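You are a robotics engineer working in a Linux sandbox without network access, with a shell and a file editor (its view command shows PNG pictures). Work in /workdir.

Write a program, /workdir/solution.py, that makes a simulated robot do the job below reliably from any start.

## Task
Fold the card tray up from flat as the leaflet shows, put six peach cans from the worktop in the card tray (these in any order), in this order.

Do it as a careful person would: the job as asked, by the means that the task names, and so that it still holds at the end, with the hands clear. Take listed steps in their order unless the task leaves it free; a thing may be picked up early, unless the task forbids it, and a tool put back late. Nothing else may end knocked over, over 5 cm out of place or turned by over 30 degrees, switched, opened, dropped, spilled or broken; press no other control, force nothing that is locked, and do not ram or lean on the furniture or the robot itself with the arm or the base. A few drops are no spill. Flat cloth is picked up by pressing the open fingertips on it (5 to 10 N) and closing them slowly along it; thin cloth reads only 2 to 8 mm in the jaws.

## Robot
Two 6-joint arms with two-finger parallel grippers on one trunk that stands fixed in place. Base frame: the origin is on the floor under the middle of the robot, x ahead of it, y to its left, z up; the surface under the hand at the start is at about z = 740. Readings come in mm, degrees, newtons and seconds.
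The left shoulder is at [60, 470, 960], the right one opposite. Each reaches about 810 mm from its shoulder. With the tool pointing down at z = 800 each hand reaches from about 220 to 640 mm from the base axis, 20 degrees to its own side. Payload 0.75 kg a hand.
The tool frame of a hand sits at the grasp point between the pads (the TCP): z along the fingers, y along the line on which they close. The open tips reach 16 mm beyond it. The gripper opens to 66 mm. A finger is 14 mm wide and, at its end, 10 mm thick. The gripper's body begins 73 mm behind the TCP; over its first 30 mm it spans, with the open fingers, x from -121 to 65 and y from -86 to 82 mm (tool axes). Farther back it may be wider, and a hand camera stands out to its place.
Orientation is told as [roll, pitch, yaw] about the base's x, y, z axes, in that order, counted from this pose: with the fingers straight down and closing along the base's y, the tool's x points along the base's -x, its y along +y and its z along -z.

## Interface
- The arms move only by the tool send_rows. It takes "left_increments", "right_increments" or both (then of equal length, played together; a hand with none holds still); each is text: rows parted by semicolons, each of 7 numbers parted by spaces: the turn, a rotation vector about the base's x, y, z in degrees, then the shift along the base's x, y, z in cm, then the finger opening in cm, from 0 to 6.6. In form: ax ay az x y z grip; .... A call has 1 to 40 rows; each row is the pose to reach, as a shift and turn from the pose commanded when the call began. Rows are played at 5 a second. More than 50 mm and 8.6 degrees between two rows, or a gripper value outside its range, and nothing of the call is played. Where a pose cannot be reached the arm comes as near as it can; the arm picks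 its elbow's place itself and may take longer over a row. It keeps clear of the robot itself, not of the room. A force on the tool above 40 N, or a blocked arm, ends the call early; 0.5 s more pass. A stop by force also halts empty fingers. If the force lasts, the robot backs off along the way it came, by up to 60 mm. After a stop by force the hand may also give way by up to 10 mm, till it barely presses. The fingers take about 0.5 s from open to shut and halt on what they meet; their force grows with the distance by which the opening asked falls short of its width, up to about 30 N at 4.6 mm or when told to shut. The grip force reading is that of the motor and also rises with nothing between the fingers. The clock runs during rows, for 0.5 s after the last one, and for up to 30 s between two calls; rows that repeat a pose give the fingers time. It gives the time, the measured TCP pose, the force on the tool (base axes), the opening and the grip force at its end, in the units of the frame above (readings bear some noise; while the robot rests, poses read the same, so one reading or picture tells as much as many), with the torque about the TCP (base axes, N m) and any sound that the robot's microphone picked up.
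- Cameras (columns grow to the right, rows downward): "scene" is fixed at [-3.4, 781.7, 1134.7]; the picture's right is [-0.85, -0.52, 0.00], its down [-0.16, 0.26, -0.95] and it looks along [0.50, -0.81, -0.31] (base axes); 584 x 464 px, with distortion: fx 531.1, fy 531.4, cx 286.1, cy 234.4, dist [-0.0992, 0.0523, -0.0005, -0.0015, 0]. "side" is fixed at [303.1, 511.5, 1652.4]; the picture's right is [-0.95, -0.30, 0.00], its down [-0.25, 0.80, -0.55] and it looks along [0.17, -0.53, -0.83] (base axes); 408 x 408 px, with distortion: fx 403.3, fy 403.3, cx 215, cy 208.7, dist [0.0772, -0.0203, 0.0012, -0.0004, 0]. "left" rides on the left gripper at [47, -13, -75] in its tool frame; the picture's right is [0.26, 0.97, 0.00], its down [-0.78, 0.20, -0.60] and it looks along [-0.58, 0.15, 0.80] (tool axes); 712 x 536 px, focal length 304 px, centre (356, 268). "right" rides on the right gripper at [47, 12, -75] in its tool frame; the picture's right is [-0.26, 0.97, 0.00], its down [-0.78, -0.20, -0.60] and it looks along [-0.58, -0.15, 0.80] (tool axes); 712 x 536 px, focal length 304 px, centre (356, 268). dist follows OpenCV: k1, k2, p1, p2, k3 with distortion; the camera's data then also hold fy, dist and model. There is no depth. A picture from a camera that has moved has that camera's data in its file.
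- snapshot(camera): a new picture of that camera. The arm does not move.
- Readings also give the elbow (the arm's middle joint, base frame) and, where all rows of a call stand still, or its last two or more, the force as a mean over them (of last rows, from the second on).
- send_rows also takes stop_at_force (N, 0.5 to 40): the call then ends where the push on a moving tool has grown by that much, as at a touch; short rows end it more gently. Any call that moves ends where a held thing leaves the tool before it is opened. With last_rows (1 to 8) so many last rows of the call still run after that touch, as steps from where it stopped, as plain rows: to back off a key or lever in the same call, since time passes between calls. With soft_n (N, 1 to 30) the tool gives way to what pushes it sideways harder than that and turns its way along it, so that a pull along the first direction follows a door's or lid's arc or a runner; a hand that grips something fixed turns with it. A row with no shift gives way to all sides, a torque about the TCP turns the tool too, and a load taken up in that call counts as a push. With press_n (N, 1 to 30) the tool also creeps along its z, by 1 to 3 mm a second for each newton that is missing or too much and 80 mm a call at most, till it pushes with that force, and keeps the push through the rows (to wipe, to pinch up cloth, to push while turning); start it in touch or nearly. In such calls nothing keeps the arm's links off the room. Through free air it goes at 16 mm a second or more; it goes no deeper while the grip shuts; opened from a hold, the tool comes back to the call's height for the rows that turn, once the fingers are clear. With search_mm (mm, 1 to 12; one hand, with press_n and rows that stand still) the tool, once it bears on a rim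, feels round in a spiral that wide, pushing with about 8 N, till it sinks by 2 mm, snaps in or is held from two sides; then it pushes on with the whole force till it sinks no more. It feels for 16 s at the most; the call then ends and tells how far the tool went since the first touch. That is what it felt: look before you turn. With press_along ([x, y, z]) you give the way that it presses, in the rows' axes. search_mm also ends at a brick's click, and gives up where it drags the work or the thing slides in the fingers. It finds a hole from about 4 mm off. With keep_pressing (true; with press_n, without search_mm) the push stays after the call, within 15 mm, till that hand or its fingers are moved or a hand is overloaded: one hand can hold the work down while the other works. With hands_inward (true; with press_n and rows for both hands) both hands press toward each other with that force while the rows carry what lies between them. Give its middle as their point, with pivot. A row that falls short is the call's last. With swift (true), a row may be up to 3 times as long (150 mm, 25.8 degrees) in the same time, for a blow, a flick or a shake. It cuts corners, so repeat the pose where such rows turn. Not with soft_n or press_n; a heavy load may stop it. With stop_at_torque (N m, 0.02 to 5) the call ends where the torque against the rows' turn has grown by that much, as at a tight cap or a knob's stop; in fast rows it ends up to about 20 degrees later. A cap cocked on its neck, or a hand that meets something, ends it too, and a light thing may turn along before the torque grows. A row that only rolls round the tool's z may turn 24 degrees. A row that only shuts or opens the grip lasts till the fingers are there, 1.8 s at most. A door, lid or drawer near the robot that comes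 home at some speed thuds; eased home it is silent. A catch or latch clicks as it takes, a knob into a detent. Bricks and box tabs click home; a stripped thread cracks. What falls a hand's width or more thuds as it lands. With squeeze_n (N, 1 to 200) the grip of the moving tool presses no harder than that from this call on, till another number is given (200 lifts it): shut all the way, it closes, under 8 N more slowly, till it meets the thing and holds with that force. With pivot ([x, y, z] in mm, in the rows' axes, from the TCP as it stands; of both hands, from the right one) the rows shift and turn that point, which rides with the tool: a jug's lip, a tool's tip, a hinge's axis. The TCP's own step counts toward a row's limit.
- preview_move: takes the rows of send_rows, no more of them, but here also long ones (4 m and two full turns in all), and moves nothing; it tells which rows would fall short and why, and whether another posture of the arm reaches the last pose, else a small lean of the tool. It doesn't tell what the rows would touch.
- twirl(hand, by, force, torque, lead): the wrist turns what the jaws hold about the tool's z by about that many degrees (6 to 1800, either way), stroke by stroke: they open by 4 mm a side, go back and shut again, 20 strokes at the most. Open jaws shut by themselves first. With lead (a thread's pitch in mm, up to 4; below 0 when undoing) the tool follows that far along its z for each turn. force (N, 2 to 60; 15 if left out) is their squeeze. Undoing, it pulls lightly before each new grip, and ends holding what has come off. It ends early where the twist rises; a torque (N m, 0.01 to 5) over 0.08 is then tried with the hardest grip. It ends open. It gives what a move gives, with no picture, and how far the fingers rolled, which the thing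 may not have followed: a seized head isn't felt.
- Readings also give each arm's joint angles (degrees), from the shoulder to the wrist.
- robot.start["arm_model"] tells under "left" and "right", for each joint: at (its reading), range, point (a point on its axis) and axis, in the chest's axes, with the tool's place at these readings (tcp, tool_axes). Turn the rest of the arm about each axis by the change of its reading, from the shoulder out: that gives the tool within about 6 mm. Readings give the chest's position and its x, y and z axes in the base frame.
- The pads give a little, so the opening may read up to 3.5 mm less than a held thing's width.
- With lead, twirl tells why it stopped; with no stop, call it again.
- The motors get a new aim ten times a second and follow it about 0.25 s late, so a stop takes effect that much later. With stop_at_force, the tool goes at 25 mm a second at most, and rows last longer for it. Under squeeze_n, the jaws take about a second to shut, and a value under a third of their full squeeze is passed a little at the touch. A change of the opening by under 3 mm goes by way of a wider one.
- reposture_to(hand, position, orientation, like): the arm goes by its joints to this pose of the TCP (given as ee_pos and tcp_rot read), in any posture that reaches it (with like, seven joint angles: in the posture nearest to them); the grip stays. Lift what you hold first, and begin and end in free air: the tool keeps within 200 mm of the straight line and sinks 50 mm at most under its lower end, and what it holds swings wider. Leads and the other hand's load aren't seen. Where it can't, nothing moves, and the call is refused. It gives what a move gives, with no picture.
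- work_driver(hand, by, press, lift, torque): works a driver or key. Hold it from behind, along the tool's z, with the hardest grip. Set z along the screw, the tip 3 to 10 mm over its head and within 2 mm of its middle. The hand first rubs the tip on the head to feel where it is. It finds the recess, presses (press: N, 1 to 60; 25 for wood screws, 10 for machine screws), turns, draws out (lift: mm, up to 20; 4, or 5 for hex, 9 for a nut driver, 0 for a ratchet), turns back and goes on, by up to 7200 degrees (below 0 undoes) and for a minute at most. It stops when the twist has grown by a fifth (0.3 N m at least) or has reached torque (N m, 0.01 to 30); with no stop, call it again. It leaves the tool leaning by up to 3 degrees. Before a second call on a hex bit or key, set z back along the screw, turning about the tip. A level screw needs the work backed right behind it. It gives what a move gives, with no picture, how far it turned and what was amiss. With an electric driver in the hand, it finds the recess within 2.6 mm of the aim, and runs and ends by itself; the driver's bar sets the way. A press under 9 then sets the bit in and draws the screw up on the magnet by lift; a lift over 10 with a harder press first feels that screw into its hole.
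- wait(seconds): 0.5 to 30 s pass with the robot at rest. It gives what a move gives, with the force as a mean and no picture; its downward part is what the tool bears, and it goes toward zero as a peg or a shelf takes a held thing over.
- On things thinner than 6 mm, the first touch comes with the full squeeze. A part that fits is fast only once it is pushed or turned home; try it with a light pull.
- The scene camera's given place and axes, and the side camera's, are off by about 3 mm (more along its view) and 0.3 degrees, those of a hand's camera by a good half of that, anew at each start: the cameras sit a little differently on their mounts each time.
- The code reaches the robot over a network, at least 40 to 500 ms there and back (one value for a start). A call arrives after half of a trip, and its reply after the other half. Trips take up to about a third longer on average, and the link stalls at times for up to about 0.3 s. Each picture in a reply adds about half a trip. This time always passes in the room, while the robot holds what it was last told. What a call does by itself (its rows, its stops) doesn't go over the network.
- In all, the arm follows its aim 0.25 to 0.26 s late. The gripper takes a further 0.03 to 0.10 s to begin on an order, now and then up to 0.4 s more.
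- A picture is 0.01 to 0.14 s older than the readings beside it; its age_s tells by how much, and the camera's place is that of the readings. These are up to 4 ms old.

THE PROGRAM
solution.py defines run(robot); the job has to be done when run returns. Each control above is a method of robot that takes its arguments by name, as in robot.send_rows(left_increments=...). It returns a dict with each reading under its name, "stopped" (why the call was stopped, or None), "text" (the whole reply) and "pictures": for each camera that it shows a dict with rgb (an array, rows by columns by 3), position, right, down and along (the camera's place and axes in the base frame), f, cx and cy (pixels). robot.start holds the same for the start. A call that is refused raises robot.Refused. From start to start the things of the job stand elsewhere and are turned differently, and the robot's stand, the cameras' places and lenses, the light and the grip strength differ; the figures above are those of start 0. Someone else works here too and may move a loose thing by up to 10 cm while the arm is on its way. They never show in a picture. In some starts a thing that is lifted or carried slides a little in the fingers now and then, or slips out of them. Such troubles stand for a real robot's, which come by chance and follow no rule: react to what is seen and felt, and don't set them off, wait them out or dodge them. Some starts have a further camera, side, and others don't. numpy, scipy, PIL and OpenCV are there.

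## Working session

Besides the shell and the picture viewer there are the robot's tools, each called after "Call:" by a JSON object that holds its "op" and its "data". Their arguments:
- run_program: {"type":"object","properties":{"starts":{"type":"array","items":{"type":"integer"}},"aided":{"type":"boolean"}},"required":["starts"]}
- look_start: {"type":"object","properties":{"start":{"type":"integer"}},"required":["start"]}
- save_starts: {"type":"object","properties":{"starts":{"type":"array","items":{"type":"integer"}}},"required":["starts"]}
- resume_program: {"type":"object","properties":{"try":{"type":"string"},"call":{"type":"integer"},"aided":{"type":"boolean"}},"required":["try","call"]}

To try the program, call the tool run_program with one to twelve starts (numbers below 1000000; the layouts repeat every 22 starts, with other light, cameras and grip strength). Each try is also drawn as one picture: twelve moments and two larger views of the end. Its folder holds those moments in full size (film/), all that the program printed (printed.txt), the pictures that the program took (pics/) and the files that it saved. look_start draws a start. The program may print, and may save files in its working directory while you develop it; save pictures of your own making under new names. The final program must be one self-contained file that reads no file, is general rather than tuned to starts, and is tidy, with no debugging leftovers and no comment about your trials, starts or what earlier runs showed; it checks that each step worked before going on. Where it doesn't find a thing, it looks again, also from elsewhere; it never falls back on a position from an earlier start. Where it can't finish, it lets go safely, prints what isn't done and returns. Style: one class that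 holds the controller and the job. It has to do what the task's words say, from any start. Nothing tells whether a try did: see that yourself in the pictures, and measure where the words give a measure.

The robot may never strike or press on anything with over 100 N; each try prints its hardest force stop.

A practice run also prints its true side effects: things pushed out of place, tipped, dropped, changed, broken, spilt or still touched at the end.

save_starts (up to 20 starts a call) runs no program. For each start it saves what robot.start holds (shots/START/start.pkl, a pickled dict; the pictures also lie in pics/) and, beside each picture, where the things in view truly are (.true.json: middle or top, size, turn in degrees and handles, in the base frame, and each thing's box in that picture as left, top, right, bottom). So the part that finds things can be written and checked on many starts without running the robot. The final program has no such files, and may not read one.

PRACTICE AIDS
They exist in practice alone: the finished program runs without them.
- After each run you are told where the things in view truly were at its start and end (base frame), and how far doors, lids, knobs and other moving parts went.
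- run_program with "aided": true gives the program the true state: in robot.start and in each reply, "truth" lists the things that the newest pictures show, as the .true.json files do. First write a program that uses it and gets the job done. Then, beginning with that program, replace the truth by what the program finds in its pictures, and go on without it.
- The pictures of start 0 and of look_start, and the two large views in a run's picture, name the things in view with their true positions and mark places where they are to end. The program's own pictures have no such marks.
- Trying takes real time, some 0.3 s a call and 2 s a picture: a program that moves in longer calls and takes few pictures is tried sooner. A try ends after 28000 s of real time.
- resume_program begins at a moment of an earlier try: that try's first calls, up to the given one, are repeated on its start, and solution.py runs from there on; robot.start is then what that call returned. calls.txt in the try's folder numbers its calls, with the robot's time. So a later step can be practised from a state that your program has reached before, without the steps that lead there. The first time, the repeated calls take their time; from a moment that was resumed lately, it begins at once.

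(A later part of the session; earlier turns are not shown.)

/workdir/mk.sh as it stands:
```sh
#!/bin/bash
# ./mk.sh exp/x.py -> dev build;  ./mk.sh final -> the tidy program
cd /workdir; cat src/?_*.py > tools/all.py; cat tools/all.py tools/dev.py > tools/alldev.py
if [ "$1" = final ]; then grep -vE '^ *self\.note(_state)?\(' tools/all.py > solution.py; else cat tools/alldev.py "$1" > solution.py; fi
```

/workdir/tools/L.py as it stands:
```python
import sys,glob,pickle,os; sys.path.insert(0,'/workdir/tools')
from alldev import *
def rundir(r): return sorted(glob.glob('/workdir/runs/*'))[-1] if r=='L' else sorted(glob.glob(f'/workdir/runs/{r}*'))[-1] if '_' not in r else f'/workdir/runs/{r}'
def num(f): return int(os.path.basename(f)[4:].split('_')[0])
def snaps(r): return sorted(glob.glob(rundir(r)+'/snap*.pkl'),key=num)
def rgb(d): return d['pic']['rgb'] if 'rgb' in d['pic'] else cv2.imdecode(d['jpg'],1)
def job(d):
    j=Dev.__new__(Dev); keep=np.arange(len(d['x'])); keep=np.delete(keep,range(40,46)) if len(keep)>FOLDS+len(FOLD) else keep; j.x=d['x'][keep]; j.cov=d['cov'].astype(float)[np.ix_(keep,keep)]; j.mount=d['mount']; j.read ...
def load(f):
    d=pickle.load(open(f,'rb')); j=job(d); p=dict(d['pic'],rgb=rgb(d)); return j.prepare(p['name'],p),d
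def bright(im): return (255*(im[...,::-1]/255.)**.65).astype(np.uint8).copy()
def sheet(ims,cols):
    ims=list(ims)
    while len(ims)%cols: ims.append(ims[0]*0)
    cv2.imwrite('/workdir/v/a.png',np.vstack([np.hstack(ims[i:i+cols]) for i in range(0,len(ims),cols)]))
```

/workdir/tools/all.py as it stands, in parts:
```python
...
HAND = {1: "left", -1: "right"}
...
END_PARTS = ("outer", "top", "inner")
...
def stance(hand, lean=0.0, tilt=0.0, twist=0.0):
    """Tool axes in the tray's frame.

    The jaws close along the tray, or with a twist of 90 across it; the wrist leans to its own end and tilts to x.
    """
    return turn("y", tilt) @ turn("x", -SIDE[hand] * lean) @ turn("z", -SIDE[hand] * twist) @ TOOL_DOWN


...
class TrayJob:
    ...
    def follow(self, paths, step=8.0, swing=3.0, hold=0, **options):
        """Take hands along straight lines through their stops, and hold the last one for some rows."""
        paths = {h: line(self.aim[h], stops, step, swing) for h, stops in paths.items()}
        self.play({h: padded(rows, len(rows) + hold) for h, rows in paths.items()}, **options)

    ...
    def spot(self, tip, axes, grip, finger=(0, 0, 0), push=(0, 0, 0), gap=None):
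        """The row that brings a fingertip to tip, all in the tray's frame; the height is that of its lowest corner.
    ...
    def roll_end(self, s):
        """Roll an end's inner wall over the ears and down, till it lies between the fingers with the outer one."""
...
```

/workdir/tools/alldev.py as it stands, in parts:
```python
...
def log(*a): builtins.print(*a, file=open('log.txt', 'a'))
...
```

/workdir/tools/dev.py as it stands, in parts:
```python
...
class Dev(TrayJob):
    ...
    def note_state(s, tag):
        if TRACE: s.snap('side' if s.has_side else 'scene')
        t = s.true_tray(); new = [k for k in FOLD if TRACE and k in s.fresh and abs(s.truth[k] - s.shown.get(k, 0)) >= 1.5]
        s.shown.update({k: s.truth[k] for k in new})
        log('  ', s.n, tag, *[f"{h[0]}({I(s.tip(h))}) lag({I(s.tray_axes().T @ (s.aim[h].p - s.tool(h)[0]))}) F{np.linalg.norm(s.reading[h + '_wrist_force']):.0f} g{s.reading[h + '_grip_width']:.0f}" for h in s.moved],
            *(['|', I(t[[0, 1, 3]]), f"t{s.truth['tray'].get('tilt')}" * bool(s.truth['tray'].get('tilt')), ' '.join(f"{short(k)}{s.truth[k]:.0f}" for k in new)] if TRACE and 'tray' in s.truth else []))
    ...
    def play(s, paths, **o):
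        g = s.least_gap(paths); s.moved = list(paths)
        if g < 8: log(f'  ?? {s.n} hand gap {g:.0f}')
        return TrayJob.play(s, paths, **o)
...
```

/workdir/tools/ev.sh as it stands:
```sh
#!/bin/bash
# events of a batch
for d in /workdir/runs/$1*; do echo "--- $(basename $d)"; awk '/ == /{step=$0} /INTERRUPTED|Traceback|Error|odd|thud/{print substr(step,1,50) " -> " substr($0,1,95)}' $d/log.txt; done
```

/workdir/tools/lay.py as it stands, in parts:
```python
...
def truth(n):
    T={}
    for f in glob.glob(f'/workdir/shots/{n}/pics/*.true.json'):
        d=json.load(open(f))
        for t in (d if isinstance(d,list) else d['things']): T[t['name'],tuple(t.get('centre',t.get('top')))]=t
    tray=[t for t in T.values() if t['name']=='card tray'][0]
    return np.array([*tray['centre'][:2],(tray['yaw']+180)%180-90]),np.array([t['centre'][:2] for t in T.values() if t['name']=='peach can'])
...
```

```bash
cd /workdir; grep -v "STATE" runs/061_start115/log.txt | awk '/== crack_end/{f=1} f' | sed -n 1,100p | cut -c1-185; tools/ev.sh 061
```

```text
206 == crack_end (1,)
209 look True at 378,-25,-4 err [ 3.5 -0.6  0.1  0.5] W+87/87 W-85/84 E++88/87 E-+87/86 E+-90 E--88/87
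   212 shut l(-1,195,2) lag(1,-3,-0) F20 g60 | 375,-23,-5  W-84 E--87
   214 pinch l(-1,192,14) lag(1,-3,-0) F15 g59 | 375,-23,-5  T+13 I+12
   216 pinch l(-1,189,19) lag(1,-2,-1) F17 g58 | 375,-23,-5  T+20 I+15
223 look True at 377,-30,-5 err [ 3.5 -1.  -0.9  0.2] W+87 W-85/85 E++88/86 E-+87/86 T+9/8 E+-91/86 E--88/87
223 place [396. -25.   0.] 14 5 edge 243.0
223 == raise_end (1,)
227 look True at 377,-30,-5 err [ 3.3 -1.2 -0.9  0.2] W+87/87 W-85 E++88/86 E-+87/86 T+8/8 E+-91/86 E--87/87
   231 -0 l(-0,190,5) lag(0,2,-0) F13 g66 | 374,-30,-5  T+8 I+0
   233 30 l(-1,163,71) lag(1,1,-0) F5 g66 | 374,-30,-5  O+24 T+21 I+11
   235 60 l(-1,128,108) lag(1,1,-1) F5 g46 | 374,-30,-5  O+59 T+17 I+7
   237 90 l(-1,74,110) lag(1,1,-0) F8 g40 | 374,-30,-5  O+90 T+19
243 look True at 376,-33,-5 err [ 3.8 -0.6  0.1 -0.1] W+87 W-85/85 E++88/87 E-+87/86 O+48/51 T+11/9 E+-91/86 E--87/87
243 place [396. -25.   0.] 14 3 edge 243.0
243 == roll_end (1,)
247 look True at 376,-33,-5 err [ 3.7 -0.9  0.1 -0.1] W+87/87 W-85/85 E++88 E-+87 O+49/51 T+13/9 I+2/1 E+-91/86 E--87/87
   251 up l(-1,99,93) lag(1,1,-1) F8 g8 | 372,-32,-5  E++90 E-+90 T+24 I+12
   253 100 l(-2,98,43) lag(2,-2,4) F8 g54 | 372,-32,-5  W-86 O+84 T+94 I+14
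   255 130 l(-1,99,29) lag(0,-3,1) F6 g39 | 372,-32,-5  O+89 T+99 I+34
   257 180 l(1,105,26) lag(-1,5,-10) F8 g19 | 373,-33,-6  T+97 I+63
   260 astride l(-2,96,6) lag(2,-2,5) F2 g37 | 372,-34,-5  T+90 I+59
   262 squeezed l(-0,107,11) lag(0,-1,0) F4 g9 | 373,-35,-6  T+71 I+109
   265 8 l(-2,110,3) lag(2,-2,5) F10 g9 | 372,-32,-5  
   267 14 l(-2,110,3) lag(2,-2,2) F18 g9 | 372,-32,-5  T+73 I+107
   269 21 l(-2,110,3) lag(2,-2,0) F28 g9 | 372,-32,-5  
   272 off l(2,108,77) lag(-2,-0,-2) F3 g40 | 375,-33,-5  T+76 I+103
274 look True at 378,-33,-5 err [ 3.5 -0.5  0.2 -0.2] W+87/87 W-85/86 E++88/90 E-+87/90 O+90/90 T+85/76 I+95/103 E+-91 E--87/86
  !! 276 ['heard: click, click']
   277 seated l(1,108,56) lag(-1,-1,-0) F21 g40 | 375,-33,-5  O+90 T+88 I+91
282 look True at 379,-33,-5 err [ 4.1 -0.9  0.1 -0.1] W+87 W-85/86 E++88/90 E-+87/90 O+90/89 T+90/88 I+90/91 E+-91/85 E--87/86
282 place [396.  45.   0.] 12 -18 edge 243.0
282 == drag_by_wall (array([396.,  45.,   0.]), -1)
285 look True at 379,-33,-5 err [ 3.9 -1.   0.1 -0.1] W+87/87 W-85/86 E++88/90 E-+87/90 O+90/89 T+90/88 I+90/91 E+-91 E--87/86
   289 dragged l(-70,112,31) lag(-0,0,-1) F6 g3 | 394,44,0 t1 W-90
294 look True at 397,43,-0 err [ 2.7 -0.9 -0.9 -0. ] W+87 W-85/90 E++88/90 E-+87/90 O+90/90 T+90/88 I+90/91 E+-91/85 E--87/86
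294 place [396.  45.   0.] 14 14 edge 243.0
294 == crack_end (-1,)
297 look True at 397,43,-0 err [ 2.6 -1.  -0.9 -0.1] W+87/87 W-85/90 E++88 E-+87 O+90 T+90/88 I+90 E+-91/85 E--87/86
   300 shut r(-2,-195,1) lag(2,3,0) F15 g60 | 394,43,0  
   302 pinch r(-1,-192,14) lag(1,2,0) F20 g58 | 394,43,0  T-13 I-12
   304 pinch r(-1,-189,18) lag(1,2,0) F19 g58 | 394,43,0  T-19 I-15
311 look True at 400,59,0 err [ 2.8 -0.8 -0.9  0. ] W+87 W-85/90 E++88/90 E-+87/90 O+90/90 T+90/88 I+90/91 E+-91/85 E--87/86 T-8
311 place [399.8  59.2   0. ] 14 14 edge 243.0
311 == raise_end (-1,)
315 look True at 400,59,-0 err [ 2.6 -0.7 -0.9 -0. ] W+87/87 W-85 E++88 E-+87 O+90/90 T+90/88 I+90/91 E+-91/85 E--87 T-8/5 I-0/4
   319 -0 r(-1,-190,6) lag(1,-1,-2) F11 g66 | 397,60,0  T-6 I-3
   321 30 r(-1,-164,70) lag(1,0,1) F7 g66 | 397,60,0  O-22 T-19 I-14
   323 60 r(0,-129,108) lag(0,0,-1) F9 g46 | 397,60,0  O-58 T-16 I-11
   325 90 r(-2,-76,109) lag(2,1,0) F10 g40 | 397,60,0  O-90
331 look True at 398,62,0 err [ 2.8 -0.5  0.2  0.3] W+87 W-85 E++88/90 E-+87/90 O+90/90 T+90/88 I+89/91 E+-91 E--87/87 O-49 T-14/8 I-2/5
331 place [397.8  61.5   0.3] 14 14 edge 243.0
331 == roll_end (-1,)
335 look True at 398,61,0 err [ 2.8 -0.7  0.2  0.3] W+87/87 W-85/90 E++88/90 E-+87 O+90/90 T+90/88 I+89/91 E+-91 E--87 O-50 T-13/8 I-2/5
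   339 up r(-2,-99,94) lag(2,-1,-2) F10 g8 | 395,62,0  T-21 I-14
   341 100 r(-2,-99,46) lag(2,3,1) F13 g55 | 395,62,0  E+-95 E--89 O-80 T-90 I-18
   343 130 r(-1,-99,29) lag(1,3,1) F9 g38 | 395,62,0  E+-91 O-88 T-99 I-34
   345 180 r(-1,-105,27) lag(1,-4,-10) F9 g18 | 395,62,0  I-61
   348 astride r(-1,-95,9) lag(1,1,2) F3 g42 | 396,64,0  T-92 I-56
   350 squeezed r(-1,-109,7) lag(1,3,4) F10 g9 | 396,63,1  O-90 T-71 I-109
   353 8 r(-2,-111,3) lag(1,3,5) F14 g9 | 395,62,1  T-80 I-101
   355 14 r(-1,-111,3) lag(1,3,2) F18 g9 | 395,62,1  
   357 21 r(-1,-111,3) lag(1,3,0) F27 g9 | 395,62,1  
   360 off r(0,-110,74) lag(-0,2,1) F3 g40 | 397,62,0  
362 look True at 398,65,1 err [1.1 3.  0.2 0.6] W+87/88 W-85/89 E++88 E-+87 O+90 T+90/88 I+89 E+-91/90 E--87/90 O-86/90 T-85/80 I-95/99
   365 seated r(-2,-108,56) lag(2,1,-0) F16 g40 | 397,62,0  T-88 I-91
370 look True at 398,59,0 err [ 1.1 -0.9  0.2  0.3] W+87 W-85 E++88 E-+87/90 O+90/90 T+90/88 I+89/91 E+-91 E--87/90 O-90/90 T-90/89 I-90/90
370 place [398.1  59.1   0.3] 14 14 edge 243.0
370 == roll_end (-1,)
374 look True at 398,60,0 err [ 1.1 -0.3  0.1  0.3] W+87/88 W-94/89 E++88/90 E-+87 O+90/90 T+90/88 I+89/91 E+-91 E--87 O-90/90 T-90/89 I-90
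   378 up r(-2,-96,51) lag(2,0,-1) F3 g44 | 397,60,0  
   380 130 r(-0,-105,30) lag(-0,7,6) F10 g35 | 397,60,0  
   382 180 r(3,-109,25) lag(-3,-1,-7) F12 g10 | 397,61,0  
   385 astride r(-1,-95,9) lag(1,1,2) F4 g38 | 397,63,0  
   387 squeezed r(-2,-107,8) lag(2,1,3) F10 g9 | 396,64,1  
   390 8 r(-1,-108,8) lag(1,-0,-0) F17 g9 | 396,63,1  
   392 14 r(-2,-108,8) lag(2,0,-3) F19 g9 | 396,63,1  
   394 21 r(-1,-108,3) lag(1,0,0) F28 g9 | 396,63,1  
   397 off r(-0,-108,76) lag(0,0,-1) F2 g40 | 398,62,1  
399 look True at 399,65,1 err [ 1.4  2.8  0.2 -0.2] W+87/88 W-94/89 E++88 E-+87 O+90 T+90/88 I+89/91 E+-91 E--87/90 O-86/90 T-85/88 I-95/92
   402 seated r(-2,-107,56) lag(2,0,-0) F19 g40 | 398,62,1  
407 look True at 398,59,1 err [ 1.3 -1.1  0.1  0.6] W+87 W-92 E++88 E-+87/90 O+90/90 T+90/88 I+89/91 E+-91 E--87/90 O-91/90 T-90/90 I-90/90
407 place [398.3  58.9   0.6] 14 14 edge 243.0
407 == roll_end (-1,)
411 look True at 398,59,1 err [ 1.2 -0.6  0.1  0.6] W+87/88 W-92/89 E++88/90 E-+87 O+90/90 T+90/88 I+89/91 E+-91 E--87 O-91/90 T-90/90 I-90
   415 up r(-1,-97,50) lag(1,1,-1) F3 g44 | 397,60,0  
   417 130 r(-0,-105,29) lag(0,8,7) F10 g35 | 397,60,0  
   419 180 r(1,-108,23) lag(-1,-2,-4) F14 g10 | 398,61,1  
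   422 astride r(-3,-96,6) lag(3,2,5) F6 g38 | 397,62,1  
   424 squeezed r(-1,-108,8) lag(1,2,3) F11 g9 | 400,62,0  
   427 8 r(-1,-110,6) lag(1,2,2) F18 g9 | 399,61,0  
   429 14 r(-1,-110,6) lag(1,2,-1) F18 g9 | 399,61,0  
   431 21 r(-1,-110,3) lag(1,2,-0) F30 g9 | 399,61,0  
   434 off r(-1,-110,73) lag(1,2,2) F5 g40 | 399,61,1  
436 look True at 400,63,1 err [ 1.3  1.6  0.1 -0.1] W+87/88 W-92/89 E++88 E-+87 O+90 T+90/88 I+89/91 E+-91 E--87/90 O-87/90 T-85/88 I-95/91
   439 seated r(-1,-108,56) lag(1,1,-0) F19 g40 | 399,61,1  
444 look True at 400,58,1 err [ 1.  -1.5  0.1  0.6] W+87 W-91 E++88 E-+87/90 O+90/90 T+89/88 I+89/91 E+-91 E--87/90 O-90/90 T-90/89 I-90/90
444 place [400.   57.5   0.6] 14 14 edge 243.0
444 == roll_end (-1,)
448 look True at 400,58,1 err [ 0.7 -0.9  0.1  0.6] W+87/88 W-91/89 E++88/90 E-+87 O+90/90 T+89/88 I+89/91 E+-91 E--87 O-90/90 T-90/89 I-90
--- 061_start114
393 == raise_end (1,) -> 404 INTERRUPTED stopped in row 11 (right hand): the force on the tool passed its limit at 46 N 
424 == raise_end (1,) -> 435 INTERRUPTED stopped in row 11 (right hand): the force on the tool passed its limit at 45 N 
455 == raise_end (1,) -> 466 INTERRUPTED stopped in row 11 (right hand): the force on the tool passed its limit at 45 N 
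486 == raise_end (1,) -> 497 INTERRUPTED stopped in row 11 (right hand): the force on the tool passed its limit at 44 N 
517 == raise_end (1,) -> 528 INTERRUPTED stopped in row 11 (right hand): the force on the tool passed its limit at 44 N 
548 == raise_end (1,) -> 561 INTERRUPTED stopped in row 1 (right hand): the force on the tool passed its limit at 44 N (
581 == raise_end (1,) -> 592 INTERRUPTED stopped in row 11 (right hand): the force on the tool passed its limit at 43 N 
612 == raise_end (1,) -> 623 INTERRUPTED stopped in row 11 (right hand): the force on the tool passed its limit at 43 N 
643 == raise_end (1,) -> 654 INTERRUPTED stopped in row 11 (right hand): the force on the tool passed its limit at 44 N 
674 == raise_end (1,) -> 685 INTERRUPTED stopped in row 11 (right hand): the force on the tool passed its limit at 44 N 
705 == raise_end (1,) -> 716 INTERRUPTED stopped in row 11 (right hand): the force on the tool passed its limit at 44 N 
--- 061_start115
72 == raise_wall (1, 'right') -> 80 INTERRUPTED stopped in row 6 (left hand): the force on the tool passed its limit at 40 N (th
444 == roll_end (-1,) -> 457 INTERRUPTED stopped in row 4 (right hand): the held thing left the tool; the commanded pose
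465 == roll_end (-1,) -> 478 INTERRUPTED stopped in row 3 (right hand): the held thing left the tool; the commanded pose
523 == roll_end (-1,) -> 536 INTERRUPTED stopped in row 3 (right hand): the held thing left the tool; the commanded pose
581 == roll_end (-1,) -> 594 INTERRUPTED stopped in row 2 (right hand): the held thing left the tool; the commanded pose
639 == roll_end (-1,) -> 652 INTERRUPTED stopped in row 4 (right hand): the held thing left the tool; the commanded pose
660 == roll_end (-1,) -> 671 INTERRUPTED stopped in row 5 (right hand): the held thing left the tool; the commanded pose
679 == roll_end (-1,) -> 690 INTERRUPTED stopped in row 5 (right hand): the held thing left the tool; the commanded pose
--- 061_start116
547 == pack_can (array([603. , 240. , 740.1]),) -> 552 INTERRUPTED the fingers missed the can
547 == pack_can (array([603. , 240. , 740.1]),) -> 572 cans 369,-117(-4,-1) 369,-186(-4,-3) 441,-108(-2,-1) 441,-177(-4,-2) 438,-51(-2,-5) | odd [
--- 061_start117
--- 061_start118
383 == roll_end (1,) -> 394 INTERRUPTED stopped in row 4 (right hand): the force on the tool passed its limit at 40 N (
439 == drag_by_wall (array([396.,  35.,   0.]), -1 -> 442 INTERRUPTED the tray has moved
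450 == drag_by_wall (array([402.,  30.,   0.]), -1 -> 453 INTERRUPTED the tray has moved
479 == turn_ears (1,) -> 486 INTERRUPTED stopped in row 14 (left hand): the force on the tool passed its limit at 40 N (
582 == roll_end (-1,) -> 593 INTERRUPTED stopped in row 4 (right hand): the held thing left the tool; the commanded pose
638 == roll_end (-1,) -> 649 INTERRUPTED stopped in row 4 (right hand): the held thing left the tool; the commanded pose
657 == roll_end (-1,) -> 668 INTERRUPTED stopped in row 4 (right hand): the held thing left the tool; the commanded pose
676 == roll_end (-1,) -> 687 INTERRUPTED stopped in row 4 (right hand): the held thing left the tool; the commanded pose
695 == roll_end (-1,) -> 706 INTERRUPTED stopped in row 4 (right hand): the held thing left the tool; the commanded pose
714 == roll_end (-1,) -> 725 INTERRUPTED stopped in row 4 (right hand): the held thing left the tool; the commanded pose
--- 061_start119
--- 061_start120
--- 061_start121
25 == drag_flat (array([402., -30.,   0.]),) -> 37 INTERRUPTED the tray has moved
541 == pack_can (array([ 459. , -348. ,  739.7]),) -> 543 INTERRUPTED the can has moved
```

```bash
cd /workdir; sed -n '349,366p' runs/061_start115/calls.txt | cut -c1-220; ls runs/061_start115 | grep -v snap | grep -v state; grep -h "heard" runs/0[56]*/log.txt | sed 's/.*\[/[/' | sort | uniq -c; for d in runs/055* runs/056* runs/059* runs/061*; do echo $(basename $d) $(grep -c "== roll_end" $d/log.txt) $(grep -A1 "heard" $d/log.txt | grep -v "heard\|^--" | awk '{print $2}'); done
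```

```text
349 878.3 s send_rows
350 878.6 s snapshot
351 880.6 s send_rows
352 882.3 s send_rows
353 882.6 s snapshot
354 884.4 s send_rows
355 884.8 s snapshot
356 886.6 s send_rows
357 886.9 s snapshot
358 889.0 s send_rows
359 892.0 s send_rows
360 892.4 s snapshot
361 892.9 s snapshot
362 893.5 s snapshot
363 899.3 s send_rows
364 902.0 s send_rows
365 902.2 s snapshot
366 904.6 s send_rows
calls.txt
film
film.png
log.txt
pics
printed.txt
solution.py
     44 ['heard: click, click']
055_start100 2 14 14
055_start104 2 14 14
055_start107 2 14 14
056_start101 2 8 14
056_start102 2 14 14
056_start103 2 14 14
056_start105 2 14 14
056_start106 2 14 8
056_start108 2 14 seated
056_start109 2 14 14
056_start110 2 14 seated
056_start111 2 8 8
056_start112 2 seated 14
059_start113 3 8 seated
061_start114 1 8
061_start115 15 seated
061_start116 2 14 14
061_start117 2 seated seated
061_start118 15 seated
061_start119 2 14 14
061_start120 2 seated 8
061_start121 2 seated 8
```

```bash
cd /workdir; grep -v "STATE" runs/061_start118/log.txt | awk '/== crack_end/{f=1} f' | sed -n 1,125p | cut -c1-175
```

```text
207 == crack_end (-1,)
210 look True at 408,-13,3 err [-1.2  2.5 -0.2  0.1] W+90/89 W-84/83 E++89 E-+86/85 E+-87/86 E--88/87
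   213 shut r(-0,-195,2) lag(0,4,-0) F21 g61 | 410,-17,3  W-83 E--87
   215 pinch r(-0,-192,14) lag(0,3,-0) F19 g59 | 410,-16,3  T-13 I-12
   217 pinch r(-0,-190,19) lag(0,2,-1) F18 g59 | 410,-16,3  E--90 T-20 I-15
224 look True at 410,-4,3 err [-1.4  2.5 -1.2  0.1] W+90/89 W-84/83 E++89/88 E-+86/85 E+-87/85 E--88/87 T-9
224 place [414. -10.   0.] 14 -1 edge 297.0
224 == drag_by_wall (array([414., -10.,   0.]), -1)
227 look True at 409,-3,3 err [-1.6  2.5 -1.2  0.1] W+90/89 W-84/83 E++89 E-+86/85 E+-87/85 E--88/87 T-9/8
   231 dragged r(-74,-42,32) lag(-0,-1,-2) F7 g2 | 415,-9,0 t2 W-88 E--87 T-8 I-0
236 look True at 414,-8,-0 err [-1.5  1.5 -1.2 -0. ] W+90 W-84/88 E++89/88 E-+86/85 E+-87/85 E--88/87 T-9
236 place [414. -10.   0.] 14 13 edge 297.0
236 == raise_end (-1,)
240 look True at 413,-7,-0 err [-1.5  1.6 -1.2 -0. ] W+89/89 W-84 E++89/88 E-+86/85 E+-86/85 E--88/87 T-9/8
   244 -0 r(-1,-189,5) lag(1,-2,-0) F11 g66 | 415,-8,0  
   246 30 r(-2,-162,73) lag(2,-1,-1) F5 g66 | 415,-8,0  O-27 T-18 I-9
   248 60 r(0,-126,109) lag(-0,-1,-2) F7 g47 | 415,-8,0  O-60 T-16 I-7
   250 90 r(-2,-73,107) lag(2,-1,2) F8 g41 | 415,-8,0  O-90 T-19 I-9
256 look True at 412,-4,0 err [-1.4  2.4 -0.2  0.2] W+89 W-84/87 E++89/88 E-+86/85 E+-87/86 E--88/87 O-49/51 T-12/9
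256 place [414. -10.   0.] 14 8 edge 297.0
256 == roll_end (-1,)
260 look True at 412,-4,0 err [-1.4  2.4 -0.2  0.2] W+89/88 W-84/87 E++89/88 E-+86/85 E+-86 E--88 O-49/51 T-12/9
   264 up r(-1,-99,93) lag(1,-1,1) F8 g6 | 413,-6,0  E+-90 E--90 T-23 I-11
   266 100 r(-2,-98,44) lag(2,2,2) F11 g54 | 413,-6,0  O-81 T-89 I-21
   268 130 r(-0,-98,28) lag(0,2,2) F7 g38 | 413,-6,0  O-88 T-99 I-35
   270 180 r(1,-104,25) lag(-1,-5,-9) F8 g18 | 413,-5,0  T-95 I-65
   273 astride r(-2,-95,7) lag(2,1,4) F3 g36 | 413,-3,0  T-89 I-61
   275 squeezed r(-1,-107,9) lag(1,1,2) F9 g8 | 414,-3,0  E++87 O-90 T-71 I-109
   278 8 r(-3,-110,4) lag(3,2,4) F11 g9 | 412,-6,0  
   280 14 r(-3,-110,3) lag(3,2,2) F21 g9 | 412,-6,0  T-74 I-106
   282 21 r(-2,-110,3) lag(2,2,-0) F29 g9 | 412,-6,0  
   285 off r(0,-108,76) lag(-0,0,-1) F3 g40 | 415,-5,0  I-104
287 look True at 415,-3,0 err [-0.1  1.6 -0.2  0.2] W+89/88 W-84/88 E++89/87 E-+86 E+-86/90 E--88/90 O-91/90 T-85/75 I-95/104
  !! 289 ['heard: click, click']
   290 seated r(-0,-108,57) lag(0,1,-1) F21 g40 | 415,-5,0  T-88 I-91
295 look True at 414,-4,0 err [-0.6  1.6 -0.2  0.1] W+89 W-84/88 E++89/87 E-+86/84 E+-86 E--88/90 O-90/89 T-90/89 I-90/90
295 place [396. -70.   0.] 13 -11 edge 297.0
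295 == drag_by_wall (array([396., -70.,   0.]), -1)
298 look True at 414,-4,0 err [-0.6  1.6 -0.2  0.1] W+89/88 W-84/88 E++89/87 E-+86/84 E+-86 E--88/90 O-90/89 T-90/89 I-90/90
   302 dragged r(-94,-104,30) lag(-1,-1,-1) F5 g3 | 397,-70,-1 t1 W-90
307 look True at 397,-69,-0 err [-0.1  1.7 -0.2  0.8] W+89 W-84/90 E++89/87 E-+86/84 E+-86 E--88/90 O-89/90 T-90/89 I-90/91
307 place [396. -70.   0.] 14 14 edge 297.0
307 == crack_end (1,)
310 look True at 397,-69,-0 err [-0.3  1.6 -0.2  0.9] W+89/88 W-84/90 E++89/87 E-+86/84 E+-86 E--88 O-89 T-90/89 I-90
   313 shut l(-0,195,2) lag(-0,-3,-0) F18 g62 | 398,-69,-1  
   315 pinch l(0,192,14) lag(-0,-3,-1) F18 g60 | 398,-69,-1  T+13 I+13
   317 pinch l(0,189,19) lag(-0,-2,-1) F20 g59 | 398,-69,-1  T+20 I+15
324 look True at 397,-81,-1 err [-0.9  1.1 -1.2  0.2] W+89 W-84/90 E++89/86 E-+86/84 T+8 E+-86 E--88/90 O-90/90 T-90/89 I-90/91
324 place [396. -70.   0.] 14 9 edge 297.0
324 == raise_end (1,)
328 look True at 397,-81,-1 err [-0.9  1.3 -1.2  0.2] W+89 W-84 E++89/86 E-+86/84 T+8/8 E+-86 E--88 O-90/90 T-90/89 I-90/91
   332 -0 l(-1,190,5) lag(1,1,-0) F12 g66 | 398,-82,-1  T+7 I+-0
   334 30 l(-1,164,69) lag(1,0,2) F6 g66 | 398,-83,-1  O+21 T+23 I+12
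   336 60 l(-1,128,106) lag(1,0,1) F6 g46 | 398,-83,-1  O+58 T+19 I+8
   338 90 l(-1,74,110) lag(1,1,-1) F10 g40 | 398,-83,-1  O+90
344 look True at 395,-83,-1 err [-0.7  1.  -0.2  0.8] W+89 W-84 E++89 E-+86/87 O+48/51 T+12/10 E+-86 E--88/90 O-90/90 T-90/89 I-90/91
344 place [396. -70.   0.] 14 8 edge 297.0
344 == roll_end (1,)
348 look True at 395,-83,-1 err [-0.6  1.1 -0.2  0.8] W+89/88 W-84/89 E++89 E-+86 O+49 T+13/10 I+2/1 E+-86/90 E--88 O-90/90 T-90/89 I-90/91
   352 up l(-1,99,94) lag(1,1,-1) F9 g8 | 396,-84,-2  T+24 I+11
   354 100 l(-1,98,46) lag(1,-2,1) F11 g55 | 396,-85,-2  E++90 E-+89 O+80 T+91 I+17
   356 130 l(1,98,29) lag(-1,-3,1) F8 g39 | 396,-85,-2  O+88 T+99 I+34
   358 180 l(2,105,27) lag(-2,5,-10) F11 g19 | 396,-85,-2  T+97 I+63
   361 astride l(-1,96,8) lag(1,-1,3) F2 g35 | 396,-86,-1  T+91 I+56
   363 squeezed l(-1,108,6) lag(1,-2,5) F13 g8 | 395,-86,-2 t1 O+90 T+70 I+110
   366 8 l(-2,109,3) lag(1,-1,5) F9 g9 | 395,-85,-2  
   368 14 l(-1,109,3) lag(1,-1,2) F16 g9 | 395,-85,-2  T+71
   370 21 l(-1,109,3) lag(1,-1,0) F25 g9 | 395,-85,-2  I+108
   373 off l(-0,109,75) lag(0,-1,0) F4 g40 | 396,-70,-2 t5 O+85 T+53 I+88
375 look True at 407,-29,-1 err [  9.1  40.8 -48.2   0.6] W+89/88 W-84/89 E++89/89 E-+86/89 O+90/85 T+22/51 I+13/90 E+-86 E--88 O-90 T-90 I-90/91
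   378 seated l(-6,116,36) lag(6,-8,20) F1 g40 | 389,-81,-8  E++88 E-+87 O+52 I+64
383 look True at 389,-65,-7 err [ 0.1 16.  -0.2  0.6] W+89 W-84/89 E++89 E-+86/87 O+77/52 T+92/54 I+92/64 E+-86 E--88 O-73/90 T-90/89 I-90/91
383 place [396. -65.   0.] 14 2 edge 297.0
383 == roll_end (1,)
387 look True at 389,-65,-7 err [ 0.2 15.6 -0.2  0.6] W+89/88 W-84/89 E++89 E-+86 O+77 T+92/54 I+92/64 E+-86/90 E--88 O-73/90 T-90/89 I-90/91
   391 up l(1,97,50) lag(-1,-2,-1) F9 g44 | 389,-81,-8  O+68 T+54
   393 130 l(1,97,49) lag(-1,1,-13) F21 g38 | 389,-81,-8  E++99 E-+89 O+73 T+29 I+93
  !! 394 ['stopped in row 4 (right hand): the force on the tool passed its limit at 40 N (the readings are from after the stop); the commanded pose is now the measured one']
394 INTERRUPTED stopped in row 4 (right hand): the force on the tool passed its limit at 40 N (the readings are from after the stop); the commanded pose is now the measured on
402 look True at 390,-73,-7 err [-1.3 15.5 -0.2  0.7] W+89 W-84 E++89 E-+86/87 O+76/52 T+92/53 I+92/64 E+-86 E--88/90 O-74/90 T-89/88 I-89/91
402 place [396. -70.   0.] 14 -0 edge 297.0
402 == roll_end (1,)
406 look True at 390,-73,-7 err [-1.  15.1 -0.2  0.7] W+89/91 W-90/89 E++89 E-+86 O+76 T+92/53 I+92/64 E+-86/90 E--88 O-74/90 T-89/88 I-89/91
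   410 up l(1,98,51) lag(-1,-2,-1) F8 g44 | 391,-88,-8  E++89 O+68 T+54 I+64
   412 130 l(1,97,49) lag(-1,0,-13) F23 g37 | 391,-88,-8  E-+99 O+73 T+26 I+95
   414 180 l(2,94,48) lag(-1,15,-29) F16 g18 | 391,-88,-8  W-92 E-+90 O+89 T+29 I+124
   417 astride l(-1,95,11) lag(1,-1,0) F4 g39 | 393,-78,-8  W+91 O+86 T+50 I+96
   419 squeezed l(-1,108,6) lag(1,-2,5) F11 g9 | 393,-77,-8  O+90 T+61 I+119
   422 8 l(-2,109,4) lag(2,-1,4) F10 g9 | 392,-75,-8  
   424 14 l(-2,109,3) lag(2,-1,2) F22 g9 | 392,-75,-8  
   426 21 l(-2,109,3) lag(2,-1,0) F28 g9 | 392,-75,-8  
   429 off l(-1,110,73) lag(1,-2,2) F5 g40 | 397,-59,-8 t6 O+85 T+47 I+93
431 look True at 408,16,-8 err [ 11.3  75.4 -55.2   0.2] W+89/91 W-90/91 E++89/90 E-+86/90 O+91/85 T+39/47 I+18/93 E+-86 E--88 O-74 T-89 I-89/91
   434 seated l(-9,116,37) lag(9,-8,19) F2 g40 | 323,141,-98 t4 
439 look True at 302,120,-29 err [ -4.  -13.7  -0.2  67.2] W+13/91 W-74/91 E++89/89 E-+86/89 O+91/52 T+90/34 I+90/70 E+-86 E--88 O-95 T-24/88 I-5
439 place [396.  35.   0.] 11 -124 edge 297.0
439 == drag_by_wall (array([396.,  35.,   0.]), -1)
442 look True at 345,164,-58 err [39.  29.8 -0.3 38.4] W+61/91 W-11/91 E++89/89 E-+60/89 O+91 T+90 I+90/70 E+-13 E--88 O-78/90 T-38/88 I-19/91
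442 INTERRUPTED the tray has moved
450 look True at 314,159,-69 err [ 7.6 25.1 -0.3 26.6] W+61/91 W-102/91 E++79 E-+57/89 O+91 T+89/34 I+89/70 E+-51 E--88 O-78/90 T-37/88 I-19/91
450 place [402.  30.   0.] 11 -298 edge 297.0
450 == drag_by_wall (array([402.,  30.,   0.]), -1)
453 look True at 309,142,-91 err [ 3.4  8.5 -0.2  5.4] W+62 W-91/91 E++78 E-+58/89 O+63/52 T+90/34 I+90/70 E+-51 E--88 O-79/90 T-36/88 I-19/91
453 INTERRUPTED the tray has moved
461 look True at 313,134,-96 err [ 6.6  0.2 -0.2  0.2] W+92/91 W-92/91 E++78 E-+57/89 O+63 T+90/34 I+90/70 E+-51 E--88 O-80/90 T-35/88 I-19/91
461 place [414.  45.   0.] 11 -494 edge 297.0
461 == drag_by_wall (array([414.,  45.,   0.]), -1)
464 look True at 312,134,-96 err [ 6.5  0.2 -0.2  0.2] W+92/91 W-92/91 E++78/89 E-+57/89 O+63/52 T+90/34 I+90/70 E+-51 E--88 O-80 T-35/88 I-20
   468 dragged l(46,30,29) lag(0,-0,1) F5 g2 | 417,34,0 t1 O+52 T+36 I+73
473 look True at 414,44,-0 err [-2.7 10.2 -0.2 -0.3] W+92 W-92/91 E++78 E-+57/89 O+63/52 T+91/35 I+89/70 E+-51 E--88 O-80/90 T-38/88 I-16/91
479 cans 453,-354(0,3) 375,267(-4,3) 624,-336(0,3) 456,264(-4,3) 657,234(-6,3) 363,-324(-4,2)
479 place [414.3  44.2  -0.3] 14 14 edge 297.0
479 == turn_ears (1,)
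483 look True at 414,44,-0 err [-2.5  9.8 -0.3 -0.3] W+92/91 W-92/91 E++78 E-+57 O+62/52 T+51/35 I+50/70 E+-52 E--88 O-32/90 T-38/88 I-15/91
  !! 486 ['stopped in row 14 (left hand): the force on the tool passed its limit at 40 N (the readings are from after the stop); the commanded pose is now the measured one']
486 INTERRUPTED stopped in row 14 (left hand): the force on the tool passed its limit at 40 N (the readings are from after the stop); the commanded pose is now the measured on
494 look True at 417,24,2 err [-2.2  9.  -0.2 -0.4] W+92 W-92/91 E++78 E-+57/89 O+62/52 T+60/34 I+41/70 E+-77 E--88 O-81/90 T-43/88 I-59/91
494 place [414.  25.   0.] 14 14 edge 297.0
494 == turn_ears (1,)
498 look True at 417,24,2 err [-2.3  9.2 -0.3 -0.3] W+92/91 W-92/91 E++78 E-+57 O+62 T+58/34 I+42/70 E+-77/90 E--88 O-81/90 T-43/88 I-60/91
   502 ear l(-28,105,28) lag(-12,-25,2) F37 g0 | 423,8,2  E++101 E-+101 O+91 T+34 I+70
508 look True at 419,13,2 err [-2.4  9.1 -0.2  0.4] W+92 W-92 E++78 E-+84/89 O+62/52 T+61/34 I+39/70 E+-77 E--88/90 O-81/90 T-45/88 I-58/91
508 place [420.  15.   0.] 14 14 edge 297.0
508 == roll_end (-1,)
512 look True at 418,13,2 err [-2.5  9.2 -0.2  0.4] W+92/91 W-92/91 E++78/88 E-+83/89 O+62/52 T+58/34 I+42/70 E+-77 E--88 O-82 T-45/88 I-58
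```

```bash
cd /workdir; grep -n -A24 "def lock_end" tools/all_056.py.bak | cut -c1-140; cd tools; cat > t_tab.py <<'E'
from L import *
import re
def tab(o,t,i):
    w=lambda a:np.array([np.cos(np.radians(a)),np.sin(np.radians(a))])
    return np.array([113.3,1.5])+53.3*w(o)+6.7*w(o+t)+54*w(o+t+i)
for r in sorted(sum((glob.glob(f'/workdir/runs/{p}*') for p in sys.argv[1:]),[])):
    s=None; out=''; cnt=0
    for l in open(r+'/log.txt'):
        m=re.search(r'== roll_end \((-?1)',l)
        if m:
            if out: print(out)
            cnt+=1
            if cnt>3: out=''; break
            s=int(m[1]); out=f'{r[-3:]}{s:+d}'
        if 'heard' in l and out: out+=' CLICK'
        m=re.match(r' +(\d+) (squeezed|8|14|21|off|seated|lock\S*) [lr]\((\S+)\).* g(\d+)',l)
        if m and out:
            d=pickle.load(open(glob.glob(f'{r}/snap{int(m[1]):03d}_*')[0],'rb')); k=[(p,s) for p in END_PARTS]
            if all(q in d['fresh'] for q in k):
                p=tab(*[d['truth'][q] for q in k]); out+=f' {m[2][:3]}:{p[0]-106.6:.1f}/{3-p[1]:.1f}@{m[3].split(",")[2]}'
            else: out+=f' {m[2][:3]}:?'
    if out: print(out)
E
python t_tab.py 055 056 059 061
```

```text
1020:    def lock_end(self, s):
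1021-        """Squeeze a rolled end between the fingers and push it down till its tabs click."""
1022-        hand, axes = HAND[s], self.stance(HAND[s])
1023-        astride = lambda z, grip, gap, force=0: self.spot((0, s * 113, z), axes, grip, (0, s, 0), (0, 0, -force), gap)
1024-        self.clicks = 0
1025-        self.follow({hand: [astride(20, 38, 38), astride(11, 38, 38, 2)]}, 4, hold=3)
1026-        self.note_state('astride')
1027-        self.follow({hand: [astride(11, 0, 14, 2)]}, 4, hold=3)
1028-        self.note_state('squeezed')
1029-        self.follow({hand: [self.aim[hand]]}, hold=4, squeeze_n=13)
1030-        for z, force in ((8, 8), (5, 14), (3, 21)):
1031-            if self.clicks < 2:
1032-                self.follow({hand: [astride(z, 0, 10, force)]}, 4, hold=3)
1033-                self.note_state(force)
1034-        self.follow({hand: [astride(6, 0, 10)]}, 4, hold=2)
1035-        self.follow({hand: [astride(6, 40, 10)] * 4 + [astride(75, 40, 10)]}, 12, squeeze_n=200)
1036-        self.note_state('off')
1037-        self.expect_end(s, (90, 85, 95), (2, 5, 5))
1038-        if self.clicks >= 2:
1039-            self.locked.add(s)
1040-        self.locate(hand)
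1041-        if self.angle("outer", s) > 80:
1042-            self.seat_end(s)
1043-
1044-    def seat_end(self, s):
100-1 squ:0.5/-0.1@10 8:0.5/0.0@10 CLICK 14:0.5/1.1@8 off:-0.8/1.0@74 sea:-0.7/2.2@55
100+1 squ:0.4/-0.0@9 8:0.5/0.4@8 CLICK 14:0.4/1.0@7 off:-0.7/1.0@76 sea:-0.7/2.0@56
104-1 squ:0.4/-0.1@8 8:0.5/0.0@4 CLICK 14:0.5/1.1@3 off:-0.7/1.0@77 sea:-0.7/2.0@56
104+1 squ:0.5/0.0@10 8:0.4/0.8@9 CLICK 14:0.4/1.0@9 off:-0.7/1.0@74 sea:-0.7/2.1@56
107-1 squ:0.4/-0.0@11 8:0.4/0.4@8 CLICK 14:0.5/1.2@7 off:-0.7/1.2@76 sea:-0.8/2.0@57
107+1 squ:0.5/-0.0@10 8:0.5/0.9@8 CLICK 14:0.4/1.0@6 off:-0.8/1.0@75 sea:-0.7/2.0@55
101+1 squ:0.5/-0.1@13 CLICK 8:0.5/1.1@10 off:-0.8/1.0@75 sea:-0.7/2.2@56
101-1 squ:0.5/0.0@12 8:0.5/0.3@5 CLICK 14:0.5/1.1@4 off:-0.7/1.0@75 sea:-0.7/2.1@56
102+1 squ:0.5/0.0@8 8:0.5/0.4@5 CLICK 14:0.5/1.2@3 off:-0.7/1.1@77 sea:-0.7/2.1@56
102-1 squ:0.5/-0.0@9 8:0.4/0.1@7 CLICK 14:0.5/1.1@4 off:-0.7/1.0@76 sea:-0.7/2.1@57
103-1 squ:0.5/0.0@9 8:0.4/0.7@6 CLICK 14:0.5/1.0@5 off:-0.7/1.0@75 sea:-0.8/2.0@56
103+1 squ:0.5/-0.0@8 8:0.5/0.6@6 CLICK 14:0.5/1.0@4 off:-0.7/0.9@77 sea:-0.7/2.1@57
105-1 squ:0.5/-0.0@12 8:0.5/0.4@8 CLICK 14:0.5/1.1@7 off:-0.8/1.0@76 sea:-0.7/2.2@56
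105+1 squ:0.4/0.1@11 8:0.5/0.7@6 CLICK 14:0.6/1.1@6 off:-0.8/1.0@75 sea:-0.8/2.1@57
106+1 squ:0.5/-0.0@9 8:0.5/0.6@4 CLICK 14:0.4/1.0@3 off:-0.7/1.0@76 sea:-0.7/2.1@56
106-1 squ:0.4/-0.4@9 CLICK 8:0.5/1.0@7 off:-0.7/1.0@75 sea:-0.8/2.1@56
108-1 squ:0.4/-0.0@12 8:0.5/0.3@9 CLICK 14:0.5/1.1@6 off:-0.8/1.0@74 sea:-0.7/2.1@56
108+1 squ:0.4/0.1@7 8:0.5/0.2@3 14:0.5/0.7@2 21:0.5/0.8@2 off:-0.8/0.7@75 CLICK sea:-0.7/1.8@55
109-1 squ:0.5/-0.0@10 8:0.4/0.7@8 CLICK 14:0.4/1.0@6 off:-0.7/1.0@75 sea:-0.7/2.1@56
109+1 squ:0.5/0.0@11 8:0.5/0.6@6 CLICK 14:0.5/1.0@5 off:-0.7/1.0@76 sea:-0.7/2.2@57
110+1 squ:0.5/-0.1@11 8:0.4/0.8@8 CLICK 14:0.5/1.1@7 off:-0.7/1.0@75 sea:-0.7/2.0@56
110-1 squ:0.5/-0.0@9 8:0.5/0.1@3 14:0.5/0.2@3 21:0.5/0.3@3 off:-0.7/0.5@75 CLICK sea:-0.8/2.1@56
111+1 squ:0.4/-0.2@11 CLICK 8:0.5/1.0@9 off:-0.7/1.0@74 sea:-0.8/2.0@56
111-1 squ:0.5/0.1@10 CLICK 8:0.5/1.1@8 off:-0.8/1.0@74 sea:-0.7/2.1@57
112+1 squ:0.5/0.0@8 8:0.5/0.2@4 14:0.4/0.5@3 21:0.5/0.6@3 off:-0.7/0.6@75 CLICK sea:-0.7/2.1@56
112-1 squ:0.5/0.0@9 8:0.4/0.5@5 CLICK 14:0.5/1.1@3 off:-0.8/1.0@75 sea:-0.8/2.0@56
113-1 squ:0.4/-0.1@6 8:0.5/0.1@3 14:0.5/0.2@3 21:0.5/0.2@3 off:-1.1/-0.2@75 sea:-1.1/-0.1@58
113-1 squ:0.5/0.0@9 CLICK 8:0.5/1.0@6 off:-0.7/1.0@75 sea:-0.8/2.2@56
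113+1 squ:0.5/0.0@11 8:0.4/0.2@4 14:0.5/0.7@3 21:0.4/0.8@3 off:-0.8/0.7@76 CLICK sea:-0.7/2.0@56
114-1 squ:0.5/-0.0@8 CLICK 8:0.5/1.0@5 off:-0.7/0.9@76 sea:-0.7/2.1@56
115+1 squ:0.5/0.0@11 8:0.4/0.1@3 14:0.5/0.3@3 21:0.4/0.4@3 off:-0.8/0.5@77 CLICK sea:-0.7/2.1@56
115-1 squ:0.5/0.0@7 8:0.4/1.0@3 14:0.4/1.0@3 21:0.5/1.0@3 off:-0.7/0.9@74 sea:-0.8/2.0@56
115-1 squ:0.5/2.0@8 8:0.5/2.0@8 14:0.5/2.0@8 21:0.5/2.0@3 off:-0.8/1.9@76 sea:-0.7/2.2@56
116-1 squ:0.6/0.0@7 8:0.5/0.6@4 CLICK 14:0.5/1.0@3 off:-0.7/1.0@75 sea:-0.7/2.1@56
116+1 squ:0.5/0.0@8 8:0.5/1.0@6 CLICK 14:0.5/1.0@5 off:-0.7/0.9@74 sea:-0.7/2.0@57
117-1 squ:0.5/-0.1@9 8:0.5/0.0@4 14:0.5/0.7@3 21:0.5/0.8@3 off:-0.8/0.7@76 CLICK sea:-0.7/2.0@57
117+1 squ:0.5/-0.0@7 8:0.5/0.1@3 14:0.4/0.1@3 21:0.5/0.2@3 off:-0.8/0.2@74 CLICK sea:-0.8/2.0@56
118-1 squ:0.5/0.0@9 8:0.4/0.2@4 14:0.4/0.4@3 21:0.5/0.5@3 off:-0.7/0.4@76 CLICK sea:-0.7/2.0@57
118+1 squ:0.4/-0.1@6 8:0.5/-0.0@3 14:0.5/0.0@3 21:0.4/0.1@3 off:-31.4/-17.4@75 sea:-15.8/-56.1@36
118+1
119+1 squ:0.5/0.0@8 8:0.5/0.5@6 CLICK 14:0.5/1.1@5 off:-0.7/1.0@75 sea:-0.7/2.1@56
119-1 squ:0.5/-0.0@9 8:0.5/0.6@8 CLICK 14:0.5/1.1@6 off:-0.8/1.0@75 sea:-0.7/2.0@57
120-1 squ:0.5/0.0@8 8:0.5/0.1@4 14:0.5/0.6@3 21:0.4/0.7@3 off:-0.7/0.6@76 CLICK sea:-0.7/2.0@56
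120+1 squ:0.5/-0.1@6 CLICK 8:0.5/1.0@4 off:-0.7/0.9@75 sea:-0.7/2.1@56
121-1 squ:0.4/0.1@7 8:0.5/0.2@4 14:0.4/0.7@3 21:0.5/0.9@3 off:-0.7/0.8@75 CLICK sea:-0.8/2.3@56
121+1 squ:0.5/0.0@8 CLICK 8:0.5/1.0@5 off:-0.7/0.9@75 sea:-0.8/2.1@57
```

```bash
cd /workdir
cat >> tools/dev.py <<'E'
def tab_of(b, s):
    o, t, i = [b.truth[p, s] for p in END_PARTS]; w = lambda a: np.array([np.cos(np.radians(a)), np.sin(np.radians(a))])
    p = np.array([113.3, 1.5]) + 53.3 * w(o) + 6.7 * w(o + t) + 54 * w(o + t + i); return f'tab {p[0] - 106.6:.1f}/{3 - p[1]:.2f}'
E
cat > exp/lock.py <<'E'
SQ,Z0=13,20
class X(Dev):
    def lock_end(self,s):
        hand=HAND[s]
        def astride(height, grip, gap, force=0):
            return self.spot((0, s * 113, height), stance(hand), grip, (0, s, 0), (0, 0, -force), gap)
        def say(t): self.note_state(t); log('        ',tab_of(self,s))
        self.follow({hand: [astride(24, 38, 38), astride(Z0, 38, 38)]}, 4, hold=3); say('astride')
        self.follow({hand: [astride(Z0, 0, 14)]}, 4, hold=3); say('squeezed')
        self.follow({hand: [self.aim[hand]]}, hold=4, squeeze_n=SQ); say('eased')
        rows=[astride(z,0,10,f) for z,f in zip(np.linspace(Z0,3,40),np.interp(range(40),[0,12,39],[0,9.9,9.9]))]
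        for i in range(0,40,5):
            self.play({hand:rows[i:i+5]}); say(i)
        self.follow({hand: [astride(6, 0, 10)]}, 4, hold=2)
        self.follow({hand: [astride(6, 66, 10)] * 4 + [astride(75, 66, 10)]}, 12, squeeze_n=200); say('off')
@guarded
def run(robot):
    b=X(robot,'/workdir/runs/061_start118/state344.pkl'); b.roll_end(1)
E
./mk.sh exp/lock.py
```

```text
(no output)
```

Call:
{"op": "resume_program", "data": {"try": "061_start118", "call": 344, "aided": true}}

```text
start 118: the program ran to its end; ended at 877 s after 6 calls; force stops 2, the hardest at 45 N; side effects: can tray is still touched; picture: runs/062_start118/film.png
truly, at the start (base frame, mm): card tray middle [440.0, -47.0, 741.0], turned -87.0 degrees; peach can middle [460.0, 247.0, 785.0], turned -90.0 degrees; card tray inside top [444.0, -47.0, 743.0], turned -87.0 degrees; peach can middle [663.0, 231.0, 785.0], turned -5.0 degrees; peach can middle [379.0, 262.0, 785.0], turned -129.0 degrees; peach can middle [453.0, -357.0, 785.0], turned -70.0 degrees; peach can middle [367.0, -326.0, 785.0], turned -115.0 degrees; peach can middle [624.0, -339.0, 785.0], turned -106.0 degrees; card tray right front ear middle [346.0, -196.0, 741.0], turned to 0.0 degrees (shut 90.0, open 0.0); card tray right outer wall middle [447.0, -187.0, 741.0], turned to 0.0 degrees (shut 90.0, open 0.0); card tray right wall top middle [449.0, -217.0, 741.0], turned to 0.0 degrees (shut 90.0, open 0.0); card tray right inner wall middle [450.0, -246.0, 741.0], turned to 0.0 degrees (shut 90.0, open 0.0); card tray front wall middle [337.0, -52.0, 741.0], turned to 0.0 degrees (shut 90.0, open 0.0); card tray left front ear middle [332.0, 92.0, 741.0], turned to 0.0 degrees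 (shut 90.0, open 0.0); card tray right back ear middle [549.0, -186.0, 741.0], turned to 0.0 degrees (shut 90.0, open 0.0); card tray left inner wall middle [430.0, 152.0, 741.0], turned to 0.0 degrees (shut 90.0, open 0.0)
truly, at the end (base frame, mm): card tray middle [399.0, -79.0, 741.0], turned -87.0 degrees; peach can middle [460.0, 247.0, 785.0], turned -90.0 degrees; card tray inside top [403.0, -79.0, 743.0], turned -87.0 degrees; peach can middle [663.0, 231.0, 785.0], turned -5.0 degrees; peach can middle [383.0, 255.0, 788.0], turned -128.0 degrees; peach can middle [453.0, -357.0, 785.0], turned -70.0 degrees; peach can middle [367.0, -330.0, 785.0], turned -114.0 degrees; peach can middle [624.0, -339.0, 785.0], turned -106.0 degrees; card tray left inner wall middle [388.0, 120.0, 742.0], turned to 0.1 degrees (shut 90.0, open 0.0); card tray front wall middle [322.0, -84.0, 768.0], turned to 86.5 degrees (shut 90.0, open 0.0); card tray left wall top middle [390.0, 90.0, 742.0], turned to 0.4 degrees (shut 90.0, open 0.0); card tray back wall middle [475.0, -75.0, 768.0], turned to 91.9 degrees (shut 90.0, open 0.0); card tray left back ear middle [464.0, 69.0, 767.0], turned to 3.9 degrees (shut 90.0, open 0.0); card tray left outer wall middle [391.0, 61.0, 742.0], turned to 0.0 degrees (shut 90.0, open 0.0); card tray right outer wall middle [408.0, -219.0, 742.0], turned to 0.1 degrees (shut 90.0, open 0.0); card tray left front ear middle [305.0, 59.0, 766.0], turned to -14.3 degrees (shut 90.0, open 0.0)
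truly, parts that move: card tray right front ear turns from 90 (shut) to 0 (open) degrees: 0 at the start, -33.5 to 0.1 on the way, -16.2 at the end; card tray right outer wall turns from 90 (shut) to 0 (open) degrees: 0 at the start, 0 to 2 on the way, 0.1 at the end; card tray right wall top turns from 90 (shut) to 0 (open) degrees: 0 at the start, -0.1 to 0.1 on the way, -0.1 at the end; card tray right inner wall turns from 90 (shut) to 0 (open) degrees: 0 at the start, -0.1 to 0 on the way, -0.1 at the end; card tray front wall turns from 90 (shut) to 0 (open) degrees: 0 at the start, 0 to 148 on the way, 86.5 at the end; card tray left front ear turns from 90 (shut) to 0 (open) degrees: 0 at the start, -33.5 to 0.2 on the way, -14.3 at the end; card tray right back ear turns from 90 (shut) to 0 (open) degrees: 0 at the start, -73.4 to 0 on the way, -40.6 at the end; card tray left inner wall turns from 90 (shut) to 0 (open) degrees: 0 at the start, 0 to 3 on the way, 0.1 at the end
REPLAY DIVERGED 23.854140101877523
CRASH
```

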